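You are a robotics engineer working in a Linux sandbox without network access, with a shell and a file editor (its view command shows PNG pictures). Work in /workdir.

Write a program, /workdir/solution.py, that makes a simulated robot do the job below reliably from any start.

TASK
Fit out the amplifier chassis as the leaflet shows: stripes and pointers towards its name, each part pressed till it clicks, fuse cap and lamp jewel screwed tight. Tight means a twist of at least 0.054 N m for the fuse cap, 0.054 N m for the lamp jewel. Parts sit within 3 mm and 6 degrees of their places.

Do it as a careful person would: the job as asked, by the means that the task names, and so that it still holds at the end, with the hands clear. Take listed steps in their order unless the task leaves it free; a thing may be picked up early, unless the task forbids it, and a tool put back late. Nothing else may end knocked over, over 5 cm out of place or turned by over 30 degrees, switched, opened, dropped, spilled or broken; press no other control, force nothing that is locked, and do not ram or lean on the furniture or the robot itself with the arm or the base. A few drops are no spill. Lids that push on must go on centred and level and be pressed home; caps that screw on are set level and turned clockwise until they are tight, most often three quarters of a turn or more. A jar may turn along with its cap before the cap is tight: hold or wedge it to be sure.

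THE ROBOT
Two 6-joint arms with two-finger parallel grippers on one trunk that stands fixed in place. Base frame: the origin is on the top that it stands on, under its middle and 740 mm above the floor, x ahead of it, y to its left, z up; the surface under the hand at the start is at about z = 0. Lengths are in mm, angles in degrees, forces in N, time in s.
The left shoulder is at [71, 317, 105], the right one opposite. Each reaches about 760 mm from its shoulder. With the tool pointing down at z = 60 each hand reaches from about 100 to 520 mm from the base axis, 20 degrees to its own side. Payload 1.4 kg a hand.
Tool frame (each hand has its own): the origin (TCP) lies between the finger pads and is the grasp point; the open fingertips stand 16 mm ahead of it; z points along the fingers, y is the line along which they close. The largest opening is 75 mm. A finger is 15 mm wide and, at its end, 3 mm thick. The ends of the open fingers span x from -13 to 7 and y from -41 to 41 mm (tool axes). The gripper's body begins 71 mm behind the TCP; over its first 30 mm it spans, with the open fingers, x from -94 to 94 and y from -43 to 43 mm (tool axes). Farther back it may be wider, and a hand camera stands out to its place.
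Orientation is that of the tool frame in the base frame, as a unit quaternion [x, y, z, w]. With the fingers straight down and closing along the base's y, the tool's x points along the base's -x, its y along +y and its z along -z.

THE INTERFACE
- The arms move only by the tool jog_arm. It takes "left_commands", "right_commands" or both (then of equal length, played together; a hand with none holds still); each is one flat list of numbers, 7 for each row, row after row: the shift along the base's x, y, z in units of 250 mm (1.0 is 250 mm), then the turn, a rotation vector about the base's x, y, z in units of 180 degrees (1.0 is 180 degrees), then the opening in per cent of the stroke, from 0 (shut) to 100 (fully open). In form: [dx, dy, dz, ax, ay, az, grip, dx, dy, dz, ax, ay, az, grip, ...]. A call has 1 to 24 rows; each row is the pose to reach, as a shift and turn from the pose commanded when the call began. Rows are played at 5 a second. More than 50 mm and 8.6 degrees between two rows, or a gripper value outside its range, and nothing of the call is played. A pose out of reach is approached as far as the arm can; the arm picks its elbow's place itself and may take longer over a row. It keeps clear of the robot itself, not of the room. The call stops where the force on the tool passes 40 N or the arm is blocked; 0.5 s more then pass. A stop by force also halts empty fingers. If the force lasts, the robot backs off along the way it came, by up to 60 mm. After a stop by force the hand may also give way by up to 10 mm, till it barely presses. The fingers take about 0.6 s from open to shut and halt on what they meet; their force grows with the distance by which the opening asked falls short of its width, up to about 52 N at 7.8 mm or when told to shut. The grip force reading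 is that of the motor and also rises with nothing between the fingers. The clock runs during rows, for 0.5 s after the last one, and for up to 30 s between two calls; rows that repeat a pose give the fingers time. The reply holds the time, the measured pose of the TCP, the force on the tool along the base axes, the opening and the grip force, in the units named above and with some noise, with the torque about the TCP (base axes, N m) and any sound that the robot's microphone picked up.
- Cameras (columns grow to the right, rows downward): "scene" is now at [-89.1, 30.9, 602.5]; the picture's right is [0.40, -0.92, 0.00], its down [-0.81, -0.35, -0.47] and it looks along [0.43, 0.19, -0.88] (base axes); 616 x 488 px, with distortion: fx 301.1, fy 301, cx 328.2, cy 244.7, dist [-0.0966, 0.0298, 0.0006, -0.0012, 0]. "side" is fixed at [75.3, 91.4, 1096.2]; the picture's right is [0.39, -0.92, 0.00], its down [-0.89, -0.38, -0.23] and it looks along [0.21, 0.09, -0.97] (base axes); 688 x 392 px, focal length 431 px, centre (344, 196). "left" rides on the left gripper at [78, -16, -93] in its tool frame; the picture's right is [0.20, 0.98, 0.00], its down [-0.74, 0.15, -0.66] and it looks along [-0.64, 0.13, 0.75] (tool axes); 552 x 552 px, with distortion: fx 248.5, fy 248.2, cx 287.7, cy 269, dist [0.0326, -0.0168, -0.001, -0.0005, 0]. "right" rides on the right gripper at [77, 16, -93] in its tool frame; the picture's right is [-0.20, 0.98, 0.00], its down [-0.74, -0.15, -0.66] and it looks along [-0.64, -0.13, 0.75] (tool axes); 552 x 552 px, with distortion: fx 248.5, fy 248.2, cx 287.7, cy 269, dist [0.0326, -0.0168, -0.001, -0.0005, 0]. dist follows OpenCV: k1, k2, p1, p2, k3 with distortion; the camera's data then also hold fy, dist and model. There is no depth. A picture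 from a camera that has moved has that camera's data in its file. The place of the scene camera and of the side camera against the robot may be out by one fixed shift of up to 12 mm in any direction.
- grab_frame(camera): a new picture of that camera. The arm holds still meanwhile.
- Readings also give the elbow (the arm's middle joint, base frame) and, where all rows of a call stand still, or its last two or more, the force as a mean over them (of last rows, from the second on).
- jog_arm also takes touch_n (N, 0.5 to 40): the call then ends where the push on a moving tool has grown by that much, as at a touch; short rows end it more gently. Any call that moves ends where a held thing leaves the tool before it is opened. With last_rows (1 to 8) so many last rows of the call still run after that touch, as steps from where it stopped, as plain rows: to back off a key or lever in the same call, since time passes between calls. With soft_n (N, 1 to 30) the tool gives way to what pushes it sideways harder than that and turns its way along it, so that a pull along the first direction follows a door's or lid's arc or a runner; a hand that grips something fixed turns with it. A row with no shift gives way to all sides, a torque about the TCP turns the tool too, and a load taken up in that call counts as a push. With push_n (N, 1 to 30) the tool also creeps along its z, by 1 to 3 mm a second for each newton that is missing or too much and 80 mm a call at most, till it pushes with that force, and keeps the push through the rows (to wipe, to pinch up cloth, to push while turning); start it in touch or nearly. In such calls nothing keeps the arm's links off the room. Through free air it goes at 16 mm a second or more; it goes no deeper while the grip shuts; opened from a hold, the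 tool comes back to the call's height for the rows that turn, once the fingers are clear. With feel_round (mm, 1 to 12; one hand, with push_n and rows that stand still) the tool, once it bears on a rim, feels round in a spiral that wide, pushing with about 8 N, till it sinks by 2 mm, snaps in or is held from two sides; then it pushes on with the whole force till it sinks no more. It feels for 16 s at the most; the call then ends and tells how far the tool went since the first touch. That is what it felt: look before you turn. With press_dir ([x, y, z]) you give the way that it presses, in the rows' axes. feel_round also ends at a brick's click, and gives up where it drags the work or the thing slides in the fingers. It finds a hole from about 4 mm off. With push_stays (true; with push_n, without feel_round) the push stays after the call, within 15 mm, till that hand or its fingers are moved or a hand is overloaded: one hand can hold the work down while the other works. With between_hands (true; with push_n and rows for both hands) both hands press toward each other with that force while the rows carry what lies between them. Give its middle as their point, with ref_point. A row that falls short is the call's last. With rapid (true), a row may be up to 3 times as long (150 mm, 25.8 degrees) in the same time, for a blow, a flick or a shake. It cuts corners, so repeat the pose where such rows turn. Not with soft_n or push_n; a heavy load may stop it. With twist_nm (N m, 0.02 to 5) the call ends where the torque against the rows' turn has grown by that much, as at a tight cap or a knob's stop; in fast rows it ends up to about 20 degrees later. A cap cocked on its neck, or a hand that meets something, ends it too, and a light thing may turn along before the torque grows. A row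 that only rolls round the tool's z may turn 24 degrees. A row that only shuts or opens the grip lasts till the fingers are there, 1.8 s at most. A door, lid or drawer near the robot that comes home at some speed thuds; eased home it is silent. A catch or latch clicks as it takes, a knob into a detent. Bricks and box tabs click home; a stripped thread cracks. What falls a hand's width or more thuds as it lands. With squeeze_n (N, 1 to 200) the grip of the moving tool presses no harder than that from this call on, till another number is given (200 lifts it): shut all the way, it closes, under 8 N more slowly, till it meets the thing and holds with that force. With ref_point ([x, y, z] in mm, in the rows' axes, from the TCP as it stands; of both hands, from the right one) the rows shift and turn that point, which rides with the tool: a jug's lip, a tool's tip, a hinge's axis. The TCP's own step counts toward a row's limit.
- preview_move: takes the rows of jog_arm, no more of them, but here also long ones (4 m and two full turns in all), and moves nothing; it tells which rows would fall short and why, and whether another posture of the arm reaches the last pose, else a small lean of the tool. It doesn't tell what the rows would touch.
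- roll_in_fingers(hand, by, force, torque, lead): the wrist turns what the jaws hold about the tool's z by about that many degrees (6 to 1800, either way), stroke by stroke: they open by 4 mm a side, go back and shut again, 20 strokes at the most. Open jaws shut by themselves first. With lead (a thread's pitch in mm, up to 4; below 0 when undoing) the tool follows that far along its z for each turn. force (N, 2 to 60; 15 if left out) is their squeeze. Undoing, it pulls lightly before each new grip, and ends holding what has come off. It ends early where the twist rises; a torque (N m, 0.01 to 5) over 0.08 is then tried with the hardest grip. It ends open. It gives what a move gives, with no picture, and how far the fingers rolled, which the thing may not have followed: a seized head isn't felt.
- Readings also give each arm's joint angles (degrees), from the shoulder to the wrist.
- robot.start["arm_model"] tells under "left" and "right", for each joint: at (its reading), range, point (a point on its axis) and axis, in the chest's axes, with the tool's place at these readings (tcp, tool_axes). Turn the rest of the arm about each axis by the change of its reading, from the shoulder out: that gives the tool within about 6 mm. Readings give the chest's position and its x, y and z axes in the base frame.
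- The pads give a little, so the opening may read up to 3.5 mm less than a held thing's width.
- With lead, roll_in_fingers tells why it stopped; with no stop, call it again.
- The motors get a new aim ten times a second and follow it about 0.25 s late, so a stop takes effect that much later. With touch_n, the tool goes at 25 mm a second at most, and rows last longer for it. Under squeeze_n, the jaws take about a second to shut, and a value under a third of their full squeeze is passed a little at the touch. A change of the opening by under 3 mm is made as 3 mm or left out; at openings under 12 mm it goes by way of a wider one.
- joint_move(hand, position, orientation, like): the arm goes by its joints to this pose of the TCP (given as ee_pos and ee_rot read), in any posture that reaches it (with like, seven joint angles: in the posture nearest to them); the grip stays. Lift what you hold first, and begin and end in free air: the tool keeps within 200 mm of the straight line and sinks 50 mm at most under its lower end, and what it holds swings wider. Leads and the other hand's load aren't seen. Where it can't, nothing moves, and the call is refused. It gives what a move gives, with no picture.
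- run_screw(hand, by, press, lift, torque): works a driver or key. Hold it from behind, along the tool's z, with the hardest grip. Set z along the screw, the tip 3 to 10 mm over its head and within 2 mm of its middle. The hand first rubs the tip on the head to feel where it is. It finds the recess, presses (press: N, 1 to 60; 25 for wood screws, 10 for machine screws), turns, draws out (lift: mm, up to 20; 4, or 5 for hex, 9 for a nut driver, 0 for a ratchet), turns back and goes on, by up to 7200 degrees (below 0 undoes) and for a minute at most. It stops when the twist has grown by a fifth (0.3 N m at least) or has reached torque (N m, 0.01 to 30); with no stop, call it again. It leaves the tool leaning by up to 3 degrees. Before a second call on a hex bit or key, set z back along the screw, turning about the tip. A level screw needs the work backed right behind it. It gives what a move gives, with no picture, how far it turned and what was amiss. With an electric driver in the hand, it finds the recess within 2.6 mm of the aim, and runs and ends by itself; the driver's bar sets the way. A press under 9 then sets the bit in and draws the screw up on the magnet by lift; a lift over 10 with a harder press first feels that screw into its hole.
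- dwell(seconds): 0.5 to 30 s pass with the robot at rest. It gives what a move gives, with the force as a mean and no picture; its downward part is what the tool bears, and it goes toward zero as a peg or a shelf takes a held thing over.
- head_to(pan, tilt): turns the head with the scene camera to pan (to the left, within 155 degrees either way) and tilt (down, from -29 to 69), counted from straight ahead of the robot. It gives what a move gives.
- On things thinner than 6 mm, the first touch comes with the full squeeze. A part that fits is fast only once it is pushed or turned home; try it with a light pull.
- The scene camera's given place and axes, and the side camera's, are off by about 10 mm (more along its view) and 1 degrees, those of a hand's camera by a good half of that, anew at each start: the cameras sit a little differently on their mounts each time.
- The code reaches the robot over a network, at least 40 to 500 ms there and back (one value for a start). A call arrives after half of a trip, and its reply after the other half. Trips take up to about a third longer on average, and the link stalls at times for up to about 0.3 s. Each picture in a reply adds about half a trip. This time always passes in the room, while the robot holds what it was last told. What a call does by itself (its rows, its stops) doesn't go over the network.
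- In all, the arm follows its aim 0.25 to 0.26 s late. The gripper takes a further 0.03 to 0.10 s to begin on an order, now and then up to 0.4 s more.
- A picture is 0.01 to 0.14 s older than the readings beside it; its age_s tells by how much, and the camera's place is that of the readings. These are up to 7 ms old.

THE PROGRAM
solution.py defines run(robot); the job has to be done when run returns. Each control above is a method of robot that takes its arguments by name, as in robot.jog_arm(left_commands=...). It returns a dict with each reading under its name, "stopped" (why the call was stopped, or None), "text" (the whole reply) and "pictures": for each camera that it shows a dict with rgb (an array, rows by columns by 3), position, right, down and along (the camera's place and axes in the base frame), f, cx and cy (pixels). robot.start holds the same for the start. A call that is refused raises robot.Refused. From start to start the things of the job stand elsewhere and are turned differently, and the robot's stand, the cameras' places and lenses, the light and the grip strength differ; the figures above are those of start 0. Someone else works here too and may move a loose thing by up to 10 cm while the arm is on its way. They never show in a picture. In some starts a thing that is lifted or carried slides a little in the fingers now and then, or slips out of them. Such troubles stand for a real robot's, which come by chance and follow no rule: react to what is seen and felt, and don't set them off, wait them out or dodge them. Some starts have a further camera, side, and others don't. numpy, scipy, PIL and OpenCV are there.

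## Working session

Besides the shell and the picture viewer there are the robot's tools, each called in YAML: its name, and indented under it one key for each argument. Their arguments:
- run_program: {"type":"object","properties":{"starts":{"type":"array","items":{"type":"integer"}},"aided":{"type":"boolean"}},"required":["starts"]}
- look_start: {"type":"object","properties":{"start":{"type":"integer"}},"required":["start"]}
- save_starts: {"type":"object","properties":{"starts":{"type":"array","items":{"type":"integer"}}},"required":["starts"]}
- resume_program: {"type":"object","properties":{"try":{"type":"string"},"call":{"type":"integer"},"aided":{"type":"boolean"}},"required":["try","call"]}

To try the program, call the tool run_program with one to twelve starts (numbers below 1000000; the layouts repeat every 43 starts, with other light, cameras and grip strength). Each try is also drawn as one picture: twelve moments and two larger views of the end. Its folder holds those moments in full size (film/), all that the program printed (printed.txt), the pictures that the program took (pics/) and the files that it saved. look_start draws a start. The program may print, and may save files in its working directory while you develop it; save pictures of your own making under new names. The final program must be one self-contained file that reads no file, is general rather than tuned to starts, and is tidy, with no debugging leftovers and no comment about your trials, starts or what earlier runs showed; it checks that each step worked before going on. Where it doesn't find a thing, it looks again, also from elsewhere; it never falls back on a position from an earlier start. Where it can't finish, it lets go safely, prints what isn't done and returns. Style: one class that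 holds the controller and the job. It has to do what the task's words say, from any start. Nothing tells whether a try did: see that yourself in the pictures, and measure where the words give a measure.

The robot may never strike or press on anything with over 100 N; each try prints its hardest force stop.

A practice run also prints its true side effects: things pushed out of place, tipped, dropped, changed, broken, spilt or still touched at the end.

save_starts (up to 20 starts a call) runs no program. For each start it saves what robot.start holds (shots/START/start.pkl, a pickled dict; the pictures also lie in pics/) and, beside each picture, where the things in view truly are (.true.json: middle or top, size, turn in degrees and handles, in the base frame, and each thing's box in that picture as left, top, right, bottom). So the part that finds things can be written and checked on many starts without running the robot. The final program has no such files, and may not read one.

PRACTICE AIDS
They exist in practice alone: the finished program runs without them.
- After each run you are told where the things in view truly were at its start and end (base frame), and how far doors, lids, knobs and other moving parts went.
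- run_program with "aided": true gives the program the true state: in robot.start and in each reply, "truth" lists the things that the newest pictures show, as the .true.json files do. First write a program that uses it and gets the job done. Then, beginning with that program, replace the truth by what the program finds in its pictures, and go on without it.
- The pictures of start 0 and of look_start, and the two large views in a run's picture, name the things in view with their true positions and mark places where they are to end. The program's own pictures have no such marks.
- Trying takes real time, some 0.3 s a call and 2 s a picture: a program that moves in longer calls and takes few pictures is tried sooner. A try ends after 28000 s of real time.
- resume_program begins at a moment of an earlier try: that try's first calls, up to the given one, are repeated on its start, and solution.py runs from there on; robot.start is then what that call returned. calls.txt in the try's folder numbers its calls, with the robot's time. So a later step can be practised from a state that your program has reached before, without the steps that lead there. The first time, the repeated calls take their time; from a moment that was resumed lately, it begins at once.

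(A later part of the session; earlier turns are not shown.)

```bash
cd /workdir && cat src/a_head.py src/b_const.py src/b_kinds.py src/d_class.py src/e_plan.py
```

```text
"""Fits out the valve amplifier chassis as the leaflet shows."""
import re
from itertools import product
from types import SimpleNamespace

import cv2
import numpy as np
from PIL import Image, ImageDraw, ImageFont
from scipy.linalg import block_diag
from scipy.optimize import least_squares
from scipy.spatial.transform import Rotation

HANDS = {"left": -1, "right": 1}

Setback = RuntimeError
# ---------------------------------------------------------------- the robot (mm, degrees)

OPEN = 75.0
TCP_OFFSET = (44.0, 0.0, 166.3)
# Calibration of an arm: six joint offsets, the step from the camera's nominal tool frame to the
# true one, how far joints 2 to 5 sag for each metre of lever that the hand's weight has, the base's step.
CALIBRATION_MEAN = np.array([0.0] * 12 + [0.9, 0.9, 5.4, 3.3] + [0.0, 0.0, 0.0, 0.0, -0.8])
CALIBRATION_SPREAD = np.array([2.0] * 6 + [5.0] * 3 + [0.6] * 3 + [0.5, 0.6, 1.5, 1.5] + [12.0] * 3 + [0.5, 0.6])
# What the calibration leaves unexplained at the TCP, mostly play in the joints.
WOBBLE = np.array([0.6, 0.6, 0.4, 0.2, 0.2, 0.2])
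# A fading shake of all joints leaves them in the middle of their friction.
SHAKE = np.outer([0.6, 0.6, -0.5, -0.5, 0.4, 0.4, -0.3, -0.3, 0.2, 0.2, -0.1, -0.1, 0, 0], [1, 1, -1, 1, 1, 1])
# A slight wobble of all joints lets a part that is being lowered find its socket.
DITHER = np.array([0.3, 0.3, -0.4, 0.7, 0.6, 0.4])
# How far each joint gives way (degrees for each N m).
GIVE = np.degrees(1 / np.array([80, 80, 80, 10, 10, 10]))
# Outline of the finger on the camera's side and of the other one: tool x, depth behind the pad, tool z.
FINGER_OUTLINES = (
    np.array([(-53.4, 2.5, -37.9), (-17.5, 0, 1), (-4.9, 0, 15.2), (5.4, 0, 15), (5, 2.9, 16.8),
              (5.3, 7.8, -11.2), (5.1, 25, -51.9)]),
    np.array([(-53.9, 2.4, -37.5), (-18.1, 0, 2), (-5.6, 0, 16), (4.6, 0, 16.1), (5.6, 2.4, 16),
              (5.6, 7.3, -11.2), (5.5, 22.6, -47.8), (4.2, 24.4, -59.8)]))
FINGER_ROOT = np.array([(6, 0, -17), (6, 4, -63), (6, 27, -63), (-62, 3, -57)])
# Cuts through a finger: tool z, its far edge's x, its thickness at the near and at the far edge.
FINGER_CUTS = np.array([(16, -5, 3, 3), (2, -18, 6, 4), (-14, -30, 9, 6), (-26, -42, 14, 9), (-38, -57, 20, 14),
                        (-45, -76, 23, 20), (-48, -94, 25, 24), (-62, -94, 27, 25)])
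# The fingers' rail, the camera's boom, the camera and the wrist: from and to along tool x, y and z.
HAND_BOXES = ((-94, 8, -43, 43, -80, -56), (-16, 60, -22, 22, -108, -88), (60, 96, -34, 34, -112, -72),
              (-125, 37, -81, 81, -195, -137))
PALM = ((-94, 0, -56), (8, 0, -56), (8, 0, -88), (60, 0, -88), (60, 0, -72), (96, 0, -72))
AZIMUTHS = np.arange(0, 360, 10)
FINGER_GAP = 12.0
PARKED = np.array([-70.0, -15.0, 95.0, 70.0, 90.0, 0.0])

# ---------------------------------------------------------------- the map of heights

MAP_CORNER = np.array([-300.0, -1000.0])
MAP_CELL = 2.0
MAP_SHAPE = (650, 1000)
MARGINS = np.array([0, 2, 4, 6, 10, 14, 20, 28])

# ---------------------------------------------------------------- the chassis (origin: middle of its top)

CHASSIS_TOP = 50.0
MARK_PITCH = 0.5
# Pin holes of a socket: radius of their ring, radius of a hole, their angles.
PIN_RINGS = {"octal": (8.73, 1.3, 22.5 + 45 * np.arange(8)), "noval": (5.95, 1.0, 36 * np.arange(-4, 5))}
# Names and sockets that a camera finds its place by: what, where, width, height.
MARKS = (
    ("FILTER", (43.0, 31.27, 0), 30.7, 6.6), ("FILTER", (43.0, -30.7, 0), 30.7, 6.6),
    ("RECT", (-28.92, 107.6, 0), 23.6, 6.3), ("POWER", (-28.83, 40.05, 0), 31.2, 6.2),
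    ("POWER", (-28.83, -27.9, 0), 31.2, 6.2), ("FUSE 2A", (-24.85, -83.02, 0), 31.0, 5.6),
    ("PILOT", (-36.9, -128.2, 0), 25.6, 6.4), ("PRE 1", (-91.03, 122.76, 0), 25.8, 6.5),
    ("PRE 2", (-90.87, 70.04, 0), 25.4, 6.5), ("PRE 3", (-90.9, 17.9, 0), 25.0, 6.4),
    ("GAIN", (-90.9, -31.7, 0), 21.2, 6.2), ("TONE", (-90.85, -77.45, 0), 23.8, 6.4),
    ("LEVEL", (-90.87, -123.9, 0), 29.0, 6.6),
    *(("octal", (x, y, 14), 22, 21) for x, y in ((72, 31), (72, -31), (0, 108), (0, 40), (0, -28))),
    *(("noval", (-70, y, 11), 17, 16) for y in (122, 70, 18)))

# The chassis' box and transformers, the trays and the bin beside them: from and to along x and y, top.
FURNITURE = ((-109, 109, -148, 148, 0), (42, 102, 72, 142, 56), (42, 102, -142, -72, 56), (-170, 160, -760, -462, 25))
TRAY_HALF = (129.8, 135.1)
TRAY_OFFSET = 310.0
TRAY_FLOOR = 5.0
TRAY_RIM = 12.7
TRAY_EDGE = 2.0
# The chassis' colour in units of the trays' grey.
CHASSIS_SHADE = 0.83
# Sockets and holders: radius and height.
FIXTURES = {"octal": (17.4, 13.3), "noval": (11, 11), "ring": (9, 12.3), "post": (6.8, 20), "lamp": (6.5, 17),
            "shaft": (3, 15)}

# ---------------------------------------------------------------- the parts (origin: foot; the stripe faces -x)

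TINTS = ("dark", "smoky", "blue", "red", "cream", "yellow")
OCTAL_FOOT = ((0, 0), (3.9, 0), (3.9, 14))
# profile: radius and height; rims: heights of its sharp edges; paints: radius, from and to which height, tint;
# grips: heights to take it at; depth: how far ahead of the TCP it is held; bare: the fingertips stay above this height;
# stem: how deep it sits in its socket; rest: how far above its seat it stays unless pressed or screwed;
# push: what presses it home (N); slots: where it waits (tray, x, y, height); seats: where it goes on the chassis.
KINDS = {
    "filter capacitor": dict(
        profile=(*OCTAL_FOOT, (16, 14), (16, 21), (16.4, 21.1), (16.4, 73), (15.6, 74.8), (12.5, 76.2), (0, 76.2)),
        rims=(14, 21, 76.2), stripe=((16.5, 14.6), (16.5, 70)), stripe_width=4.4, stripe_tint="yellow",
        paints=((16, 14, 18, "dark"), (16, 28, 70, "blue")),
        grips=(37, 50, 64), side_grips=(27, 39, 52, 66), depth=0, bare=15, squeeze=40,
        holder="octal", socket="octal", stem=14, rest=7.5, push=20,
        slots=[("left", 0, y, 7) for y in (-80, 80)], seats=[(72, -31, 0), (72, 31, 0)]),
    "power valve": dict(
        profile=(*OCTAL_FOOT, (15.9, 14), (15.9, 36.8), (14.6, 36.9), (14.6, 79), (13.2, 83.4), (7.8, 89.2), (0, 91.8)),
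        rims=(14, 36.8), stripe=((16.1, 14.3), (16.1, 34.7)), stripe_width=4.4, stripe_tint="yellow",
        paints=((15, 16, 34, "dark"), (8, 44, 76, "dark")),
        grips=(56, 70), side_grips=(26, 48, 60, 72), depth=0, bare=37, squeeze=30,
        holder="octal", socket="octal", stem=14, rest=7.5, push=26,
        slots=[("left", 77, y, 7) for y in (-80, 0)], seats=[(0, -28, 0), (0, 40, 0)]),
    "rectifier valve": dict(
        profile=(*OCTAL_FOOT, (16.2, 14), (16.2, 36.8), (14.1, 36.9), (17.2, 47.4), (19.6, 63), (18.2, 70.6),
                 (13.5, 80.6), (12.9, 89), (10, 93.8), (0, 99)),
        rims=(14, 36.8), stripe=((16.4, 14.4), (16.4, 34.8)), stripe_width=4.4, stripe_tint="yellow",
        paints=((16, 16, 34, "red"), (8, 46, 70, "dark")),
        grips=(63,), side_grips=(25, 63, 84), depth=0, bare=15, squeeze=30,
        holder="octal", socket="octal", stem=14, rest=7.5, push=26,
        slots=[("left", 77, 80, 7)], seats=[(0, 108, 0)]),
    "preamp valve": dict(
        profile=((0, 0), (6, 0), (6, 9), (10.6, 9), (10.6, 47), (9, 50.8), (1.2, 55.5), (1.1, 59), (0, 59)),
        rims=(), stripe=((10.8, 9.7), (10.8, 42.9)), stripe_width=4.4, stripe_tint="yellow",
        paints=((8, 14, 48, "smoky"),),
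        grips=(28, 38), side_grips=(18, 29, 40), depth=0, bare=10, squeeze=30,
        holder="noval", socket="noval", stem=9, rest=6, push=20,
        slots=[("left", -77, y, 9) for y in (-80, 0, 80)], seats=[(-70, y, 2) for y in (18, 70, 122)]),
    "valve shield": dict(
        profile=((0, 1), (12.8, 1), (12.8, 13), (12.8, 14.6), (12.8, 52.4), (12.8, 54), (12.8, 65.6), (5.6, 65.6), (0, 65.6)),
        rims=(13, 14.6, 52.4, 54, 65.6), stripe=None,
        paints=((12, 6, 56, "smoky"), (0, 65.6, 65.6, "dark")),
        grips=(38, 52), side_grips=(20, 38, 56), depth=0, bare=2, squeeze=45,
        holder=None, socket=None, stem=62, rest=3.5, push=26,
        slots=[("right", 77, y, 5) for y in (80, 0, -80)], seats=[(-70, y, -1.5) for y in (122, 70, 18)]),
    "glass fuse": dict(
        profile=((0, 0), (2.9, 0), (2.9, 33), (0, 33)),
        rims=(33,), stripe=None,
        paints=((2, 18, 32, "smoky"),),
        grips=(28,), side_grips=(16, 27), depth=11, bare=22, squeeze=25,
        holder="ring", socket="post", stem=20.5, rest=0, push=0,
        slots=[("right", -77, 80, 5)], seats=[(-4, -83, 0)]),
    "lamp jewel": dict(
        profile=((0, 0), (10.6, 0), (10.6, 17.7), (8.9, 20), (0, 20)),
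        rims=(17.7,), stripe=None,
        paints=((8, 12, 19, "red"),),
        grips=(11,), side_grips=(10,), depth=7, bare=1.5, squeeze=25,
        holder=None, socket="lamp", stem=16, rest=3, push=0,
        slots=[("right", -77, -80, 5)], seats=[(-16, -128, 1)]),
    "fuse cap": dict(
        profile=((0, 0), (11.1, 0), (11.1, 21.7), (8.6, 24.4), (0, 24.4)),
        rims=(21.7,), stripe=None,
        paints=((10, 5, 22, "dark"),),
        grips=(14,), side_grips=(12,), depth=5, bare=2, squeeze=25,
        holder=None, socket="post", stem=8.5, rest=3, push=0,
        slots=[("right", -77, 0, 5)], seats=[(-4, -83, 12)]),
    "control knob": dict(
        profile=((0, 0), (13.5, 0), (13.5, 4), (10, 4), (10, 19.9), (0, 19.9)),
        rims=(4, 19.9), stripe=((10.6, 6), (10.6, 20.8), (0, 20.8)), stripe_width=2, stripe_tint="smoky",
        paints=((9, 6, 19, "cream"),),
        grips=(13,), side_grips=(13,), depth=8, bare=4.5, squeeze=40,
        holder=None, socket="shaft", stem=15, rest=4.3, push=20,
        slots=[("right", 0, y, 5) for y in (80, 0, -80)], seats=[(-70, y, 0) for y in (-32, -78, -124)]),
}

# ---------------------------------------------------------------- the job

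LEAFLET = (("filter capacitor",), ("power valve", "rectifier valve"), ("preamp valve",), ("valve shield",),
           ("glass fuse",), ("lamp jewel", "fuse cap"), ("control knob",))
# The first views: hand, what it looks at (in the chassis' frame), from how far.
SURVEY = (("right", (-30, -70, 0), 190), ("right", (-30, -70, 0), 190), ("right", (0, -290, -30), 210),
          ("right", (30, -310, -30), 210), ("right", (-20, -330, -30), 210),
          ("left", (-30, 50, 0), 190), ("left", (-30, 50, 0), 190), ("left", (0, 290, -20), 220),
          ("left", (30, 330, -20), 220), ("left", (40, 430, -30), 220), ("left", (0, 440, -30), 220))
# What the hands keep clear of till they have seen the parts: from and to along x and y, top.
UNSEEN = ((-160, 170, 150, 560, 62), (-130, 130, -445, -175, 25))
RISE = 12.0
# How far ahead of the TCP a part may be held that is taken from the side.
SIDE_DEPTHS = (7, 11.5)
DETOUR = 6.0
# The cost of a move from which on it pays to take a neighbour out of the way first.
AWKWARD = 40.0
# How far (mm, degrees) the command may lie beyond the tool in a push; any further, and the arm counts as blocked.
MOST_LEAD = np.array([135, 25])
# Where a part is tried, in turn, round the place where its socket is seen: along the camera's sight and across it.
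PECKS = ((0, 0), (1.8, 0), (-1.8, 0), (0, 1.5), (0, -1.5), (3.5, 0), (-3.5, 0))
# The twist beyond that of the loose thread at which a cap counts as tight (N m).
TIGHT = 0.1
MOST_TURNS = 5
MOST_MOVES = 12

class AmplifierFitter:
    """The controller of both arms and the job that they do."""

    def __init__(self, robot):
        self.robot = robot
        self.reply = robot.start
        self.base, self.limits, self.mount = {}, {}, {}
        for hand in HANDS:
            model = robot.start["arm_model"][hand]
            self.base[hand] = np.add(robot.start["chest position"], [*model["point"][0][:2], model["point"][1][2]])
            self.limits[hand] = np.delete(model["range"], 2, 0).T
        self.read = {hand: self.read_pose(hand) for hand in HANDS}
        self.aim = dict(self.read)
        self.opening = dict.fromkeys(HANDS, OPEN)
        self.held = dict.fromkeys(HANDS)
        self.mark_pictures = [mark_picture(name, width, height) for name, _, width, height in MARKS]
        self.kinds = {name: make_kind(name, facts) for name, facts in KINDS.items()}
        self.rng = np.random.default_rng(0)
        self.clicks, self.doubt = 0, 0.0
        self.forget()

    def forget(self):
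        """Clears all that the cameras have told."""
        self.calibration = {hand: CALIBRATION_MEAN.copy() for hand in HANDS}
        self.greys = {hand: [] for hand in HANDS}
        self.finger_fix, self.fixes, self.landmark, self.places = {}, [], {}, []
        self.parts, self.seats, self.holders, self.unseen = [], [], [], []
        self.surveyed = False

    def place(self, name):
        """Pose of the chassis or of the tray on a hand's side."""
        return self.places[self.landmark[name]]

    @property
    def chassis(self):
        return self.place("chassis")

    # ------------------------------------------------------------ kinematics

    def links(self, hand, joints):
        """Frames of shoulder, elbow, wrist pitch, wrist yaw and tool for joint angles (... x 6)."""
        side = HANDS[hand]
        q = np.moveaxis(joints, -1, 0)
        shoulder = shift(*self.base[hand]) @ turn("z", side * q[0]) @ shift(20, 0, 0) @ turn("y", q[1])
        elbow = shoulder @ shift(0, 0, 264) @ turn("y", q[2])
        pitch = elbow @ shift(-60, 0, 245) @ turn("y", q[3])
        yaw = pitch @ shift(0, 0, 74) @ turn("x", side * (q[4] - 90))
        return shoulder, elbow, pitch, yaw, yaw @ turn("z", side * q[5]) @ shift(*TCP_OFFSET)

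    def solve(self, hand, tool):
        """Joint angles at which an ideal arm has this tool pose; NaN where it is too far away."""
        side = HANDS[hand]
        wrist = tool[..., :3, 3] - tool[..., :3, :3] @ TCP_OFFSET - self.base[hand]
        swing = heading(wrist)
        local = turn("z", -swing) @ tool
        pitch = np.arctan2(local[..., 0, 2], local[..., 2, 2]) % (2 * np.pi)
        out = np.hypot(wrist[..., 0], wrist[..., 1]) - 20 - 74 * np.sin(pitch)
        up = wrist[..., 2] - 74 * np.cos(pitch)
        forearm = np.hypot(60, 245)
        cosine = (out ** 2 + up ** 2 - 264 ** 2 - forearm ** 2) / (2 * 264 * forearm)
        bend = np.arccos(np.where(np.abs(cosine) < 1, cosine, np.nan))
        shoulder = np.arctan2(out, up) - np.arctan2(forearm * np.sin(bend), 264 + forearm * cosine)
        elbow = bend + np.arctan2(60, 245)
        yaw = np.pi / 2 - side * np.arcsin(np.clip(local[..., 1, 2], -1, 1))
        roll = side * np.arctan2(local[..., 1, 0], local[..., 1, 1])
        return np.degrees(np.stack([side * np.radians(swing), shoulder, elbow, pitch - shoulder - elbow, yaw, roll], -1))

    def levers(self, hand, joints, point):
        """The torque (N m) in each joint for each newton that acts downward on a point of the tool."""
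        shoulder, elbow, pitch, yaw, tool = self.links(hand, joints)
        point = (tool[..., :3, :3] * np.asarray(point)[..., None, :]).sum(-1) + tool[..., :3, 3]
        torques = [(np.cross(point - frame[..., :3, 3], [0, 0, -1e-3]) * frame[..., :3, axis]).sum(-1)
< truncated lines 261-268 >
....linalg.norm(gap[..., :3, 3], axis=-1) / MOST_LEAD[0], angle / MOST_LEAD[1])

    def joint_errors(self, hand, joints, calibration):
        """By how much the joints truly stand beyond what they read."""
        return calibration[:6] + self.levers(hand, joints, (-44, 0, -86)) * [0, *calibration[12:16], 0]

    def true_tool(self, hand, joints, calibration=None):
        calibration = self.calibration[hand] if calibration is None else calibration
        tool = self.links(hand, joints + self.joint_errors(hand, joints, calibration))[-1]
        return self.base_step(hand, calibration) @ tool

    def base_step(self, hand, calibration):
        lean = turn("x", calibration[19]) @ turn("y", calibration[20])
        pivot = self.base[hand] + [300, 0, 0]
        return shift(*pivot + calibration[16:19]) @ lean @ shift(*-pivot)

    def joints_for(self, hand, tool):
        """Joint readings at which the tool truly has this pose."""
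        ideal = self.solve(hand, inverse(self.base_step(hand, self.calibration[hand])) @ tool)
        joints = ideal - self.calibration[hand][:6]
        for _ in range(2):
            joints = ideal - self.joint_errors(hand, joints, self.calibration[hand])
        return joints

    def joint_room(self, hand, joints):
        """Degrees to the nearest end of a joint; a nearly straight elbow counts as one."""
        low, high = self.limits[hand]
        room = np.minimum(np.minimum(joints - low, high - joints).min(-1), (joints[..., 2] - 30) / 2)
        return np.nan_to_num(room, nan=-99.0)

    def joints(self, hand):
        return self.solve(hand, self.read[hand])

    def tool(self, hand):
        return self.true_tool(hand, self.joints(hand))

    def camera_mount(self, hand, calibration=None):
        calibration = self.calibration[hand] if calibration is None else calibration
        return inverse(to_pose(calibration[6:12])) @ self.mount[hand]

    # ------------------------------------------------------------ moving

    def read_pose(self, hand):
        pose = self.links(hand, np.delete(self.reply[hand + "_joint angles"], 2))[-1]
        pose[:3, 3] = self.reply[hand + "_ee_pos"]
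        return pose

    def take_reply(self, reply):
        self.reply = reply
        self.read = {hand: self.read_pose(hand) for hand in HANDS}
        self.clicks += bool(re.search("heard:.*(snap|click)", reply["text"]))
        return reply

    def play(self, hand, joints, **options):
        """Plays rows of joint readings."""
        poses = self.links(hand, np.array(joints))[-1]
        if not np.isfinite(poses).all():
            raise Setback(f"the {hand} arm does not reach that far")
        for first in range(0, len(poses), 24):
            rows, aim = poses[first:first + 24], self.aim[hand]
            turns = Rotation.from_matrix(rows[:, :3, :3] @ aim[:3, :3].T).as_rotvec() / np.pi
            grip = np.full((len(rows), 1), 100 * self.opening[hand] / OPEN)
            commands = np.hstack([(rows[:, :3, 3] - aim[:3, 3]) / 250, turns, grip]).ravel().tolist()
            try:
                reply = self.take_reply(self.robot.jog_arm(**{hand + "_commands": commands}, **options))
            except self.robot.Refused as refusal:
                raise Setback(f"a move of the {hand} arm was refused: {refusal}") from None
            self.aim[hand] = rows[-1]
            short = re.search(r"out of reach.*?row (\d+)(.*short by ([\d.]+) mm)?", reply["text"])
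            if reply["stopped"]:
                self.aim[hand] = self.read[hand]
                raise Setback(f"the {hand} arm was stopped: {reply['stopped']}")
            if short:
                before, wanted = [aim, *rows][int(short[1]) - 1:int(short[1]) + 1]
                step = to_step(inverse(before) @ wanted)
                reached = 1 - float(short[3] or 0) / (np.linalg.norm(step[:3]) + 1e-6)
                self.aim[hand] = before @ to_pose(step * max(reached, 0))
                raise Setback(f"the {hand} arm fell short: {short[0]}")

    def aimed_joints(self, hand):
        """The joint angles that the arm is told to hold."""
        return self.solve(hand, self.aim[hand])

    def spaced(self, hand, path, stride):
        """Rows along a path of joint angles that are at most a stride (mm) and 7 degrees apart and ease in and out."""
        fine = np.concatenate([np.linspace(a, b, 40, endpoint=False) for a, b in zip(path, path[1:])] + [path[-1:]])
        poses = self.links(hand, fine)[-1]
        steps = to_step(inverse(poses[:-1]) @ poses[1:])
        cost = np.maximum(np.linalg.norm(steps[:, :3], axis=1) / stride, np.linalg.norm(steps[:, 3:], axis=1) / 7)
        cost = np.concatenate([[0], np.cumsum(cost + 1e-9)])
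        ease = np.minimum(1, np.minimum(np.arange(1, 200), 3) / 3)
        count = int(np.ceil(cost[-1])) + 2
        pace = np.minimum(ease[:count], ease[:count][::-1]) if count < 200 else np.ones(count)
        marks = np.cumsum(pace) / pace.sum() * cost[-1]
        return np.stack([np.interp(marks, cost, column) for column in fine.T], 1)

    def straight(self, hand, start, goal):
        """Joint readings along the straight line between two true tool poses."""
        step = to_step(inverse(start) @ goal)
        return self.joints_for(hand, start @ to_pose(np.linspace(0, 1, 7)[:, None] * step))

    def follow(self, hand, path, stride=30):
        rows = self.spaced(hand, np.vstack([self.aimed_joints(hand), path]), stride)
        self.play(hand, [*rows, rows[-1]])

    def glide(self, hand, goal, stride=15):
        """Moves the tool straight to a true pose."""
        start = self.true_tool(hand, self.aimed_joints(hand))
        path = self.straight(hand, start, goal)[1:]
        if not np.isfinite(path).all():
            raise Setback(f"the {hand} arm does not reach that far")
        self.follow(hand, path, stride)

    def settle(self, hand, tolerance=0.9):
        """Shakes off the joints' friction and makes up for a load, so that the free tool stands where it should."""
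        joints, trim, gaps = self.aimed_joints(hand), np.eye(4), []
        for _ in range(3):
            self.play(hand, joints + SHAKE)
            gaps.append((self.read[hand] - self.aim[hand])[:3, 3])
            if np.linalg.norm(gaps[-1] * [1, 1, 0.5]) < tolerance:
                return
            nudge = to_pose(to_step(inverse(self.aim[hand]) @ self.read[hand]) * (1 if np.linalg.norm(gaps[-1]) > 5 else 0.6))
            self.aim[hand], trim = self.aim[hand] @ nudge, trim @ nudge
        if np.linalg.norm(np.mean(gaps[1:], 0) * [1, 1, 0.6]) > 3:
            self.aim[hand] = self.aim[hand] @ inverse(trim)
            self.follow(hand, [joints])
            raise Setback(f"the {hand} hand is caught on something")

    def set_opening(self, hand, opening, **options):
        self.opening[hand] = float(np.clip(opening, 0, OPEN))
        self.play(hand, [self.aimed_joints(hand)] * 3, **options)
        return self.reply[hand + "_opening"]

    # ------------------------------------------------------------ keeping clear

    def furniture(self):
        """Clouds of points on all that stands on the table apart from the parts."""
        clouds = [carry(self.chassis, box_points(*box, top, top, 1.3)) for *box, top in FURNITURE]
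        leaflet = box_points(185, 345, -330, 220, 0, 0, 1.3)
        leaflet[:, 2] = np.minimum((leaflet[:, 0] - 175) * 2.2, 280) - CHASSIS_TOP
        clouds.append(carry(self.chassis, leaflet))
        for spot in self.seats + self.holders:
            if spot.fixture:
                clouds.append(carry(self.fixture_pose(spot), spot.fixture.kind.cloud))
        for tray in map(self.place, HANDS):
            x, y = TRAY_HALF
            floor = box_points(-x, x, -y, y, TRAY_FLOOR, TRAY_FLOOR, 1.3)
            floor[(np.abs(floor[:, :2]) > (x - 7, y - 7)).any(1), 2] = TRAY_RIM
            clouds.append(carry(tray, floor))
        clouds.append(turned_points([(55, 700), (0, 700)], 1.3))
        return clouds

    def obstacles(self, hand, without=()):
        """Height layers of everything that this hand must keep clear of."""
        clouds = self.furniture()
        for other, base in self.base.items():
            radius, height = (62, 150) if other == hand else (100, 450)
            clouds.append(turned_points([(radius, height), (0, height)], 1.3) + [*base[:2], 0])
            clouds.append(box_points(-45, 45, -110, 110, 8, 8, 1.3) + [*base[:2], 0])
        for part in self.parts:
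            if part.pose is not None and all(part is not other for other in (*without, *self.held.values())):
                clouds.append(carry(part.pose, part.kind.cloud))
        clouds += self.unseen
        return height_layers(clouds)

    def hand_points(self, hand):
        """Points on the hand and on what it holds, in the tool frame."""
        part = self.held[hand]
        if part is None:
            return gripper_points(self.opening[hand])
        return np.vstack([gripper_points(self.reply[hand + "_opening"]), carry(part.in_hand, part.kind.hull)])

    def route(self, hand, goal, layers):
        """Joint angles along a way to a goal that keeps well clear, or None."""
        start, points = self.aimed_joints(hand), self.hand_points(hand)
        ends = clearance(layers, self.true_tool(hand, np.array([start, goal])), points)
        low, high = self.limits[hand]
        best = (np.inf, None, -99)
        for count, wildness in ((1, 0.0), (60, 0.5), (120, 1.0), (240, 1.6), (300, 1.0), (300, 2.2)):
            lift = np.array([0, -14, -4, -4, 0, 0]) * self.rng.uniform(0, 2, (count, 2, 1))
            noise = self.rng.normal(size=(count, 2, 6)) * [4, 4, 9, 9, 4, 8]
            shares = np.sort(self.rng.uniform(-0.3, 1.3, (count, 2, 1)).clip(0, 1), 1)
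            vias = np.clip(start + shares * (goal - start) + wildness * (lift + noise), low + 3, high - 3)
            vias[..., 2] = np.maximum(vias[..., 2], 36)
            paths = np.concatenate([np.tile(start, (count, 1, 1)), vias, np.tile(goal, (count, 1, 1))], 1)
            steps = np.diff(paths, axis=1)
            share = (np.arange(12)[:, None] + 0.5) / 12
            room = clearance(layers, self.true_tool(hand, paths[:, :3, None] + steps[:, :, None] * share), points)
            lengths = np.linalg.norm(steps * [6, 6, 5, 4, 3, 1.5], axis=-1)
            risk = np.where(room < 0, 200 - 10 * room, (1 - room / MARGINS[-1]) ** 2 * 30)
            costs = ((lengths + 5) * (1 + risk.mean(-1))).sum(1)
            k = costs.argmin()
            if costs[k] < best[0]:
                best = (costs[k], paths[k, 1:], room[k].min())
            if best[2] >= (MARGINS[-1] if count == 1 else min(20, *ends)):
                break
        return best[1] if best[2] >= min(4, *ends) else None

    def travel(self, hand, goal, layers=None):
        """Takes the arm through free air to these joint angles, the other arm out of its way."""
        other = self.other(hand)
        if not np.isfinite(goal).all():
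            raise Setback(f"the {hand} arm does not reach that far")
        if not np.array_equal(goal, PARKED) and not self.is_parked(other):
            self.travel(other, PARKED)
        path = self.route(hand, goal, self.obstacles(hand) if layers is None else layers)
        if path is None:
            raise Setback(f"no free way for the {hand} arm")
        self.follow(hand, path, 35)

    def is_parked(self, hand):
        return np.abs(self.joints(hand) - PARKED).max() < 5

    def other(self, hand):
        return next(other for other in HANDS if other != hand)

    def rise(self, hand, height):
        """Lifts the hand straight up, as far as the arm reaches."""
        start = self.true_tool(hand, self.aimed_joints(hand))
        goals = shift(0, 0, np.linspace(0, height, 13)) @ start
        within = np.cumprod(self.joint_room(hand, self.joints_for(hand, goals[1:])) > 0.5).sum()
        if within:
            self.glide(hand, goals[within])

    def back_out(self, hand):
        """Draws the hand straight out of a tight place: up, or if it is empty also back along its fingers."""
        start = self.true_tool(hand, self.aimed_joints(hand))
        ways = unit([0, 0, 1] - np.outer([0] if self.held[hand] else [0, 1, 9], start[:3, 2]))
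        goals = shift(*np.multiply.outer(ways.T, np.arange(0, 90, 6))) @ start
        room = clearance(self.obstacles(hand), goals, self.hand_points(hand)).clip(None, 10)
        within = np.cumprod(self.joint_room(hand, self.joints_for(hand, goals)) > 0.5, 1)
        room = np.where(within, room, room[:, :1] - 1)
        way = room.sum(1).argmax()
        if room[way].argmax():
            self.glide(hand, goals[way, room[way].argmax()], 8)

    def look_at(self, hand, point, distance, earlier=(), without=(), side=None):
        """Takes a view of a point from about this distance: from a given side, or from elsewhere than the earlier views."""
        count = 5000
        uniform = lambda low, high: self.rng.uniform(low, high, count)
        swing = heading(np.asarray(point) - self.base[hand])
        tools = (turn("z", swing + uniform(-25, 25)) @ turn("y", 180 - uniform(-10, 50)) @ turn("x", uniform(-25, 25))
                 @ turn("z", uniform(-110, 110)))
        ranges = distance * uniform(0.85, 1.0) ** self.rng.choice([1, -1, -4], count)
        aside = uniform(-1, 1)
        sights = (turn("y", -uniform(8, 30)) @ turn("x", 15 * aside))[:, :3, 2] * ranges[:, None]
        mount = self.camera_mount(hand)[:3, 3]
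        tools[:, :3, 3] = point - np.einsum("nij,nj->ni", tools[:, :3, :3], mount + sights)
        joints = self.joints_for(hand, tools)
        usable = self.joint_room(hand, joints) > 3
        tools, joints, ranges, aside = tools[usable], joints[usable], ranges[usable], aside[usable]
        layers = self.obstacles(hand)
        room = clearance(layers, tools, self.hand_points(hand))
        rays = unit(carry(tools, [mount])[:, 0] - point)
        line = point + rays[:, None] * np.linspace(25, distance * 0.8, 20)[:, None]
        blocking = self.obstacles(hand, without)[2] if without else layers[2]
        apart = lambda way: np.degrees(np.arccos((rays @ unit(way)).clip(-1, 1)))
        cost = (((apart([0, 0, 1]) - 28 if side is None else apart(side)) / 12) ** 2 + (np.log(ranges / distance) / 0.2) ** 2
                + 0.5 * aside ** 2 + (MARGINS[-1] - room) / 5 + (line[..., 2] < blocking[map_cells(line)]).sum(1)
                + np.linalg.norm((joints - self.joints(hand)) * [1, 1, 1, 1, 1, 0.5], axis=1) / 60)
        for view in earlier:
            cost += (12 if side is None else 3) * np.exp(-(apart(view.pose[:3, 3] - point) / 28) ** 2)
        cost[room < 14] = np.inf
        if not np.isfinite(cost).any():
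            raise Setback(f"the {hand} camera finds no place to look from")
        self.travel(hand, joints[cost.argmin()], layers)
        self.take_reply(self.robot.dwell(seconds=0.5))
        return self.steady_view(hand)
```

```bash
cd /workdir && cat src/h_move.py src/i_hand.py
```

```text
    # ------------------------------------------------------------ choosing a move

    def where(self, spot):
        """Pose of a part that is at home in a spot."""
        return self.place(spot.landmark) @ spot.local

    def fixture_pose(self, spot):
        return self.place(spot.landmark) @ spot.fixture.local

    def grasp_costs(self, hand, kind, grasps, pose, layers, rise, push=0.0):
        """What each grasp of a part at this pose costs; infinite if it can't be made.

        The hand comes and goes along its fingers, the part goes straight up or down by the rise."""
        tools = pose @ grasps.tool
        costs = np.full(tools.shape[:2], np.inf)
        near = (tools[..., 2, 2] < 0.2) & (carry(tools, kind.hand[::7])[..., 2].min(-1) > 0)
        near[near] = self.joint_room(hand, self.joints_for(hand, tools[near])) > 1.5
        tools, style = tools[near], np.nonzero(near)[0]
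        stations = np.stack([*(tools @ shift(0, 0, -share * grasps.retreat[style]) for share in (0, 0.5, 1)),
                             shift(0, 0, rise / 2) @ tools, shift(0, 0, rise) @ tools], 1)
        joints = self.joints_for(hand, stations)
        room, strain = self.joint_room(hand, joints).min(1), 0
        if push:
            pushing = joints[:, 0] + (push + 6) * GIVE * self.levers(hand, joints[:, 0], inverse(grasps.tool[near])[:, :3, 3])
            camera = carry(self.links(hand, pushing)[-1], box_points(*HAND_BOXES[2], 35)) - self.base[hand]
            room, strain = np.minimum(room, self.joint_room(hand, pushing)), self.strain(hand, joints[:, 0], pushing)
            room[(np.linalg.norm(camera[..., :2], axis=-1).min(1) < 62) | (strain > 1.05)] = -1
        margin = np.where(room > 1.5, MARGINS[-1], -99.0)
        for k, points in enumerate([kind.hand, *[gripper_points(kind.opening)] * 2, kind.hand, kind.hand]):
            margin[margin >= 0] = np.minimum(margin[margin >= 0], clearance(layers, stations[margin >= 0, k], points))
        cost = 10 / (1 + margin.clip(0) / 1.5) + 4 / (1 + room.clip(0) / 4) + grasps.cost[style] + 5 * strain ** 3
        costs[near] = np.where(margin >= 0, cost + self.doubt * self.rng.uniform(size=len(cost)), np.inf)
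        return costs

    def has_room(self, kind, spot, layers):
        """Whether a part fits into a spot and can be lowered into it."""
        pose = self.where(spot)
        body = carry(pose, kind.hull)
        body = body[(kind.hull[:, 2] > spot.sunk + 4) & (body[:, 2] > self.ground(pose[None, :3, 3])[0] + 6)]
        return not len(body) or clearance(layers, np.eye(4), body) >= 2

    def free_spots(self, part, layers, poses):
        """Some bare places, well apart, where a part could rest in one of these poses."""
        spots, lying = [], len(poses) > 1
        grid = carry(self.chassis, level_grid((-30, 30, 0), 160, 480, 10).reshape(-1, 3))
        grid[:, 2] = self.ground(grid)
        bare = layers[-1][map_cells(grid)] < grid[:, 2] + MARGINS[-1] + 1
        for step in MARGINS[-1] * turn("z", np.arange(0, 360, 45))[:, :3, 0]:
            bare &= self.ground(grid + step) == grid[:, 2]
        grid = grid[bare]
        near = part.pose[:3, 3] if lying else (part.pose[:3, 3] + self.chassis[:3, 3]) / 2
        for _ in range(7 if lying else 14):
            if not len(grid):
                break
            point = grid[np.linalg.norm(grid - near, axis=1).argmin()]
            grid = grid[np.linalg.norm(grid - point, axis=1) > 65]
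            spots += [make_spot("chassis", inverse(self.chassis) @ shift(*point) @ pose) for pose in poses]
        return spots

    def stands(self, part, layers):
        """The spots in which a part can stand for a while."""
        if part.kind.holder is None:
            spots = self.free_spots(part, layers, [np.eye(4)])
        else:
            spots = [holder for holder in self.holders if suits(holder, part)]
        return [spot for spot in spots if self.has_room(part.kind, spot, layers)]

    def berths(self, part, layers, pose):
        """The spots in which a part can be laid down in a pose, whichever way it then points."""
        spots = self.free_spots(part, layers, turn("z", np.arange(0, 360, 30)) @ pose)
        return [spot for spot in spots if self.has_room(part.kind, spot, layers)]

    def plan_move(self, part, seat):
        """The first of the moves that take a part to a seat best, directly or by way of other spots, or None."""
        kind, count = part.kind, len(AZIMUTHS)
        ways = kind.grasps if is_upright(part.pose) else kind.side_grasps
        layers = {hand: self.obstacles(hand, [part]) for hand in HANDS}

        def costs(pose, sunk, push=0.0):
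            return np.array([self.grasp_costs(hand, kind, ways, pose, layers[hand], sunk + RISE, push) for hand in HANDS])

        def stop(spot, grasps, onward):
            return SimpleNamespace(spot=spot, grasps=grasps, onward=onward)

        here = costs(part.pose, part.sunk)
        onward = np.where((AZIMUTHS == 0) | (kind.stripe is None or not seat.final), 0.0, np.inf)
        stops = [stop(seat, costs(self.where(seat), seat.sunk, kind.push * seat.final), onward)]
        if kind.socket and not self.has_room(kind, seat, layers["left"]) or not np.isfinite(here).any():
            return None
        best = None
        for detours in range(4):
            if detours:
                spots = self.stands(part, layers["left"])
                if detours > 1 and not is_upright(part.pose):
                    spots = self.berths(part, layers["left"], kind.lying)
                for spot, later in product(spots, [list(stops)]):
                    grasps, onward = costs(self.where(spot), spot.sunk), np.full(count, np.inf)
                    for after in later if np.isfinite(grasps).any() else ():
                        moves = turn_costs(grasps, after.grasps).min((0, 1, 2))
                        onward = np.minimum(onward, turn_costs(moves, after.onward).min(0) + DETOUR)
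                    stops.append(stop(spot, grasps, onward))
            for option in stops:
                if option.spot.final and kind.stripe and not part.turn_known:
                    continue
                onward = option.onward
                if kind.stripe and not part.turn_known:
                    onward = onward.min() + is_upright(part.pose) * 10 * (1 - np.cos(np.radians(AZIMUTHS)))
                totals = turn_costs(here, option.grasps) + onward + 1e-3 * np.abs(wrapped(AZIMUTHS))
                if totals.min() < (best.cost if best else np.inf):
                    hand, style, azimuth, swing = np.unravel_index(totals.argmin(), totals.shape)
                    best = SimpleNamespace(
                        cost=totals.min(), part=part, hand=list(HANDS)[hand], grasp=ways.tool[style, azimuth],
                        retreat=ways.retreat[style], spot=option.spot, yaw=AZIMUTHS[swing])
            if best and best.cost < 14 + 30 * detours:
                break
        return best

    def choose_move(self, seats):
        """The best next move towards filling one of these seats, or None."""
        moves, wanted = [], []
        for part in sorted(self.loose_parts(), key=lambda part: not is_upright(part.pose)):
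            seat = next((seat for seat in seats if seat.kind is part.kind), None)
            if seat and (is_upright(part.pose) or not moves):
                wanted.append(part)
                moves += filter(None, [self.plan_move(part, seat)])
        move = min(moves, key=lambda move: move.cost, default=None)
        if move is None or move.cost > AWKWARD:
            return self.make_room(move.part if move else wanted[0], move is None) or move
        return move

    def make_room(self, blocked, desperate):
        """A move that takes a neighbour out of the way of a part, or None."""
        def effort(without):
            return min(self.grasp_costs(hand, blocked.kind, blocked.kind.side_grasps, blocked.pose,
                                        self.obstacles(hand, without), RISE).min() for hand in HANDS)

        gap = lambda point: np.linalg.norm((point - middle(blocked))[:2])
        neighbours = [part for part in self.loose_parts() if part is not blocked and gap(middle(part)) < 140]
        efforts, now = [effort([blocked, part]) for part in neighbours], effort([blocked])
        for k in np.lexsort(([gap(middle(part)) for part in neighbours], efforts)):
            if desperate or efforts[k] < now - 3:
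                part = neighbours[k]
                spots = self.stands(part, self.obstacles("left", [part]))
                moves = [self.plan_move(part, spot) for spot in spots if gap(self.where(spot)[:3, 3]) > 140]
                if any(moves):
                    return min(filter(None, moves), key=lambda move: move.cost)

    # ------------------------------------------------------------ handling a part

    def holds(self, hand):
        return self.reply[hand + "_opening"] > max(self.held[hand].kind.width - 7, 2.5)

    def pick(self, move):
        """Takes a part and lifts it clear of its holder."""
        hand, part, kind = move.hand, move.part, move.part.kind
        tool, planned = part.pose @ move.grasp, part.pose
        self.set_opening(hand, kind.opening)
        self.travel(hand, self.joints_for(hand, tool @ shift(0, 0, -move.retreat)))
        for attempt in range(5):
            self.settle(hand)
            view = self.steady_view(hand)
            if not self.measure(part, [view]) and not part.trusted:
                self.lose(part)
                self.glide(hand, tool @ shift(0, 0, -move.retreat))
                raise Setback(f"a {kind.name} is not where it was")
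            turned = heading((inverse(planned) @ part.pose)[:3, 0])
            if attempt == 0 and (abs(turned) > 20 or np.linalg.norm((part.pose - planned)[:3, 3]) > 6):
                raise Setback(f"a {kind.name} stands otherwise than it seemed")
            tool = part.pose @ turn("z", -turned) @ move.grasp
            if attempt and (np.abs((inverse(view.tool) @ tool)[:3, 3]) < np.multiply((1.2, 1.5, 1.2), attempt)).all():
                break
            self.glide(hand, tool @ inverse(view.wobble))
        self.set_opening(hand, 0, squeeze_n=kind.squeeze)
        self.held[hand] = part
        if not self.holds(hand) or self.reply[hand + "_opening"] > 2 * kind.radius + 2:
            self.let_go(hand, move.retreat)
            self.lose(part)
            raise Setback(f"the {hand} hand did not get hold of a {kind.name}")
        part.in_hand = inverse(view.tool) @ part.pose
        part.in_hand = shift(0, -part.in_hand[1, 3], 0) @ part.in_hand
        if not move.spot.final or kind.stripe is None:
            move.yaw += turned
        rise, part.sunk, part.spot, part.slid, part.lay = part.sunk + RISE, 0, None, False, not is_upright(part.pose)
        self.glide(hand, shift(0, 0, rise) @ tool @ inverse(view.wobble), 6)
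        self.back_out(hand)

    def let_go(self, hand, retreat):
        """Opens the fingers and draws them back."""
        part, self.held[hand] = self.held[hand], None
        self.set_opening(hand, part.kind.opening)
        self.glide(hand, self.true_tool(hand, self.aimed_joints(hand)) @ shift(0, 0, -retreat))

    def measure_held(self, hand, view, striped):
        """Measures how a part sits in the fingers: as it was gripped, unless it has clearly slid or tipped."""
        part = self.held[hand]
        gripped = view.tool @ part.in_hand
        local = inverse(part.in_hand)
        frame = gripped @ shift(0, 0, local[2, 3]) @ turn("z", heading(local[:3, 1]) - 90)
        within = inverse(frame) @ gripped
        self.prepare([view], part)
        spread = np.array((3, 1e-3, 4, 1e-3, 10, 1e-3))
        moved = frame @ to_pose(search(lambda steps: self.paint_scores(part.kind, frame @ to_pose(steps) @ within, [view])
                                       - 0.01 * ((steps / spread) ** 2).sum(1), spread, 4, 600))
        firm = self.fit_part(part, gripped, [view], (0.3, 0.3, 0.3, 0.2, 0.3, 0), frame, reaches=(3, 2))[1]
        slid, support = max((self.fit_part(part, start @ within, [view], (3, 0, 4, 0, 6, 0), start, reaches=(12, 5, 2))
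                             for start in (frame, moved)), key=lambda fit: fit[1])
        ends = [(0, 0, part.kind.stem * bool(part.kind.holder)), (0, 0, part.kind.height)]
        apart = np.linalg.norm(project(view, carry(slid, ends)) - project(view, carry(gripped, ends)), axis=1).max()
        part.pose = gripped
        if support > firm + 0.1 and apart > 5:
            part.pose, part.slid = slid, True
        self.dbg = firm, support, apart, gripped, slid
        if striped:
            self.find_stripe(part, [view])
        part.in_hand = inverse(view.tool) @ part.pose
        if striped and not part.turn_known:
            raise Setback(f"the stripe of a {part.kind.name} does not show")

    def sight_goal(self, hand, spot, yaw):
        """Looks at the held part and its spot; returns the tool's pose at which it is at home there."""
        part = self.held[hand]
        self.settle(hand)
        view = self.steady_view(hand)
        if not self.holds(hand):
            raise Setback(f"a {part.kind.name} has slipped out of the fingers")
        self.measure_held(hand, view, spot.final and part.kind.stripe is not None)
        goal = self.where(spot) @ turn("z", yaw)
        if spot.fixture and (spot.landmark != "chassis" or view.marks < 4):
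            expected = self.fixture_pose(spot)
            seen, support = self.fit_part(spot.fixture, expected, [view], (1.5, 1.5, 1.5, 0, 0, 0), reaches=(7, 2.5))
            if support > 0.45:
                goal = seen @ inverse(expected) @ goal
        return goal @ inverse(part.in_hand) @ inverse(view.wobble)

    def lower(self, hand, tool, top, bottom):
        """Lowers the held part with a slight wobble; returns how far above its goal it stays."""
        count = 4 * int(min(top - bottom, 40) / 4)
        heights = [*np.linspace(top, bottom, count + 2), bottom, bottom]
        wobble = np.outer([1, 1, -1, -1] * (count // 4) + [0.5, -0.5, 0, 0], DITHER)
        self.play(hand, self.joints_for(hand, shift(0, 0, heights) @ tool) + wobble)
        return self.foot_gap(hand, tool)[2]

    def foot_gap(self, hand, tool):
        """How far the held part's foot is from where it would be with the tool at a pose."""
        return ((self.tool(hand) - tool) @ self.held[hand].in_hand)[:3, 3]

    def press(self, hand, tool):
        """Presses the held part straight down, harder and harder, till it clicks."""
        part, joints = self.held[hand], self.joints_for(hand, tool)
        lead = GIVE * self.levers(hand, joints, part.in_hand[:3, 3])
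        forces = np.arange(part.kind.push + 13)
        forces = forces[self.strain(hand, joints, joints + np.outer(forces, lead)) < 1.05]
        forces = np.linspace(0, forces[-1], int(forces[-1] / 6.4) + 2)
        try:
            for before, force in zip(forces, forces[1:]):
                if self.clicks or np.linalg.norm(self.foot_gap(hand, tool)[:2]) > 4 + 0.3 * before:
                    break
                self.play(hand, joints + np.outer([*np.linspace(before, force, 7)[1:], force], lead))
        finally:
            self.follow(hand, [joints], 8)
        return self.clicks > 0

    def feel_height(self, hand, spot, tool):
        """Touches a holder's top with the held part's foot; returns the tool's height at which the part is at home in it."""
        steps = np.outer([1, -1], tool[:3, 1]) * min(spot.fixture.kind.radius, 11.5)
        places = shift(*steps[:, :2].T, 0) @ tool
        beside = places[clearance(self.obstacles(hand), shift(0, 0, spot.sunk + 2) @ places, self.hand_points(hand)).argmax()]
        self.glide(hand, shift(0, 0, spot.sunk + RISE) @ beside, 6)
        error = self.lower(hand, beside, spot.sunk + RISE, spot.sunk - 10) - (spot.sunk - 1)
        self.glide(hand, shift(0, 0, spot.sunk + error + 6) @ beside, 6)
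        return tool[2, 3] + error

    def put(self, hand, spot, yaw, retreat):
        """Puts the held part into a spot, presses it home if that is its seat, and lets go."""
        part = self.held[hand]
        kind, rest = part.kind, part.kind.rest if spot.final else 0
        above = lambda height: shift(0, 0, spot.sunk + height) @ tool
        tool = self.where(spot) @ turn("z", yaw) @ inverse(part.in_hand)
        self.travel(hand, self.joints_for(hand, above(RISE)))
        tool, felt = self.sight_goal(hand, spot, yaw), None
        for offset in np.array(PECKS, float):
            if part.slid and clearance(self.obstacles(hand), tool, gripper_points(self.reply[hand + "_opening"])) < -1.5:
                raise Setback(f"a {kind.name} sits too badly in the fingers")
            if felt is None and spot.sunk and not spot.final and (part.lay or part.slid):
                felt = tool[2, 3] = self.feel_height(hand, spot, tool)
            self.glide(hand, above(4), 6)
            tool = self.sight_goal(hand, spot, yaw)
            if felt is not None:
                tool[2, 3], offset = felt, 2 * offset
            tool = shift(*turn("z", heading(tool[:3, 1]) - 90)[:3, :2] @ offset) @ tool
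            self.glide(hand, above(3), 6)
            self.clicks = 0
            height = self.lower(hand, tool, spot.sunk + 3, rest - (5 if spot.sunk or part.lay else 2))
            if not spot.sunk or height < rest + min(4 if spot.final else 6, (spot.sunk - rest) / 2):
                if not spot.final or not kind.push or self.press(hand, tool):
                    break
            self.glide(hand, above(6), 6)
        else:
            part.turn_known = False
            raise Setback(f"a {kind.name} does not go into its place")
        part.pose = self.where(spot) @ turn("z", yaw)
        if spot.final and not kind.screwed:
            spot.done = True
        else:
            self.glide(hand, shift(0, 0, height - 1) @ tool)
        if spot.landmark in HANDS:
            self.set_landmark(spot.landmark, self.place(spot.landmark))
        self.note_support(part)
        self.let_go(hand, retreat)

    def set_aside(self, hand):
        """Stands or lays the held part wherever the hand can put it down as it holds it."""
        part, layers = self.held[hand], self.obstacles(hand)
        part.pose = self.tool(hand) @ part.in_hand
        grasps = SimpleNamespace(tool=turn("z", AZIMUTHS)[None] @ inverse(part.in_hand), cost=np.zeros(1), retreat=np.full(1, 35))
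        as_held = part.pose - shift(*part.pose[:2, 3], carry(part.pose, part.kind.cloud)[:, 2].min()) + np.eye(4)
        for pose in (None, part.kind.lying, as_held):
            spots = self.stands(part, layers) if pose is None else self.berths(part, layers, pose)
            costs = np.array([self.grasp_costs(hand, part.kind, grasps, self.where(spot), layers, spot.sunk + RISE)[0] for spot in spots])
            if np.isfinite(costs).any():
                best, azimuth = np.unravel_index((costs + self.rng.uniform(0, 3, costs.shape)).argmin(), costs.shape)
                self.put(hand, spots[best], AZIMUTHS[azimuth], grasps.retreat[0])
                return self.check(part, hand)
        raise Setback(f"there is no place to put a {part.kind.name} down")

    def screw(self, part):
        """Turns a cap that rests on its thread clockwise, stroke by stroke, till two strokes meet a clear twist."""
        kind, seat = part.kind, part.spot
        style = np.flatnonzero(kind.grasps.tilt == 0)[0]
        options = []
        for hand in HANDS:
            costs = self.grasp_costs(hand, kind, kind.grasps, self.where(seat), self.obstacles(hand, [part]), RISE)[style]
            for steps, first in product(range(4, 13), range(len(costs))):
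                options.append((np.roll(costs, -first)[:steps + 1].max() - 0.6 * steps, hand, AZIMUTHS[first], 10 * steps))
        cost, hand, end, stroke = min(options)
        if not np.isfinite(cost):
            raise Setback(f"no hand has room to turn the {kind.name}")
        retreat = kind.grasps.retreat[style]

        def tool(angle, height):
            return shift(0, 0, height) @ self.where(seat) @ turn("z", end + angle) @ kind.grasps.tool[style, 0]

        self.set_opening(hand, kind.opening)
        self.travel(hand, self.joints_for(hand, tool(stroke, kind.rest + retreat)))
        self.settle(hand)
        view = self.steady_view(hand)
        if not self.measure(part, [view]):
            self.lose(part)
            raise Setback(f"the {kind.name} is not on its thread")
        joints = lambda angles, height: self.joints_for(hand, tool(angles, height) @ inverse(view.wobble))
        self.glide(hand, tool(stroke, kind.rest) @ inverse(view.wobble))
        twists, marks = [], np.linspace(stroke, 0, int(stroke / 25) + 2)
        while not seat.done and len(twists) * stroke < MOST_TURNS * 360:
            height = kind.rest * max(1 - len(twists) * stroke / 720, 0) + 1
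            self.follow(hand, joints(marks[::-1] if twists else marks[:1], height))
            self.settle(hand, 1.2)
            self.set_opening(hand, 0, squeeze_n=kind.squeeze)
            moments = []
            for start, stop in zip(marks, marks[1:]):
                self.follow(hand, joints(np.linspace(start, stop, 3)[1:], height - 7))
                moments.append(self.reply[hand + "_moment"][2])
            self.follow(hand, joints(marks[-1:], height))
            self.set_opening(hand, kind.opening)
            twists.append(np.array(moments))
            twist = np.array(twists[-2:]) - np.median(twists[:2])
            seat.done = len(twists) > 2 and min(*twist.max(1), np.median(twist[-1])) > TIGHT
        self.glide(hand, tool(0, retreat))
        if not seat.done:
            raise Setback(f"the {kind.name} does not come tight")
```

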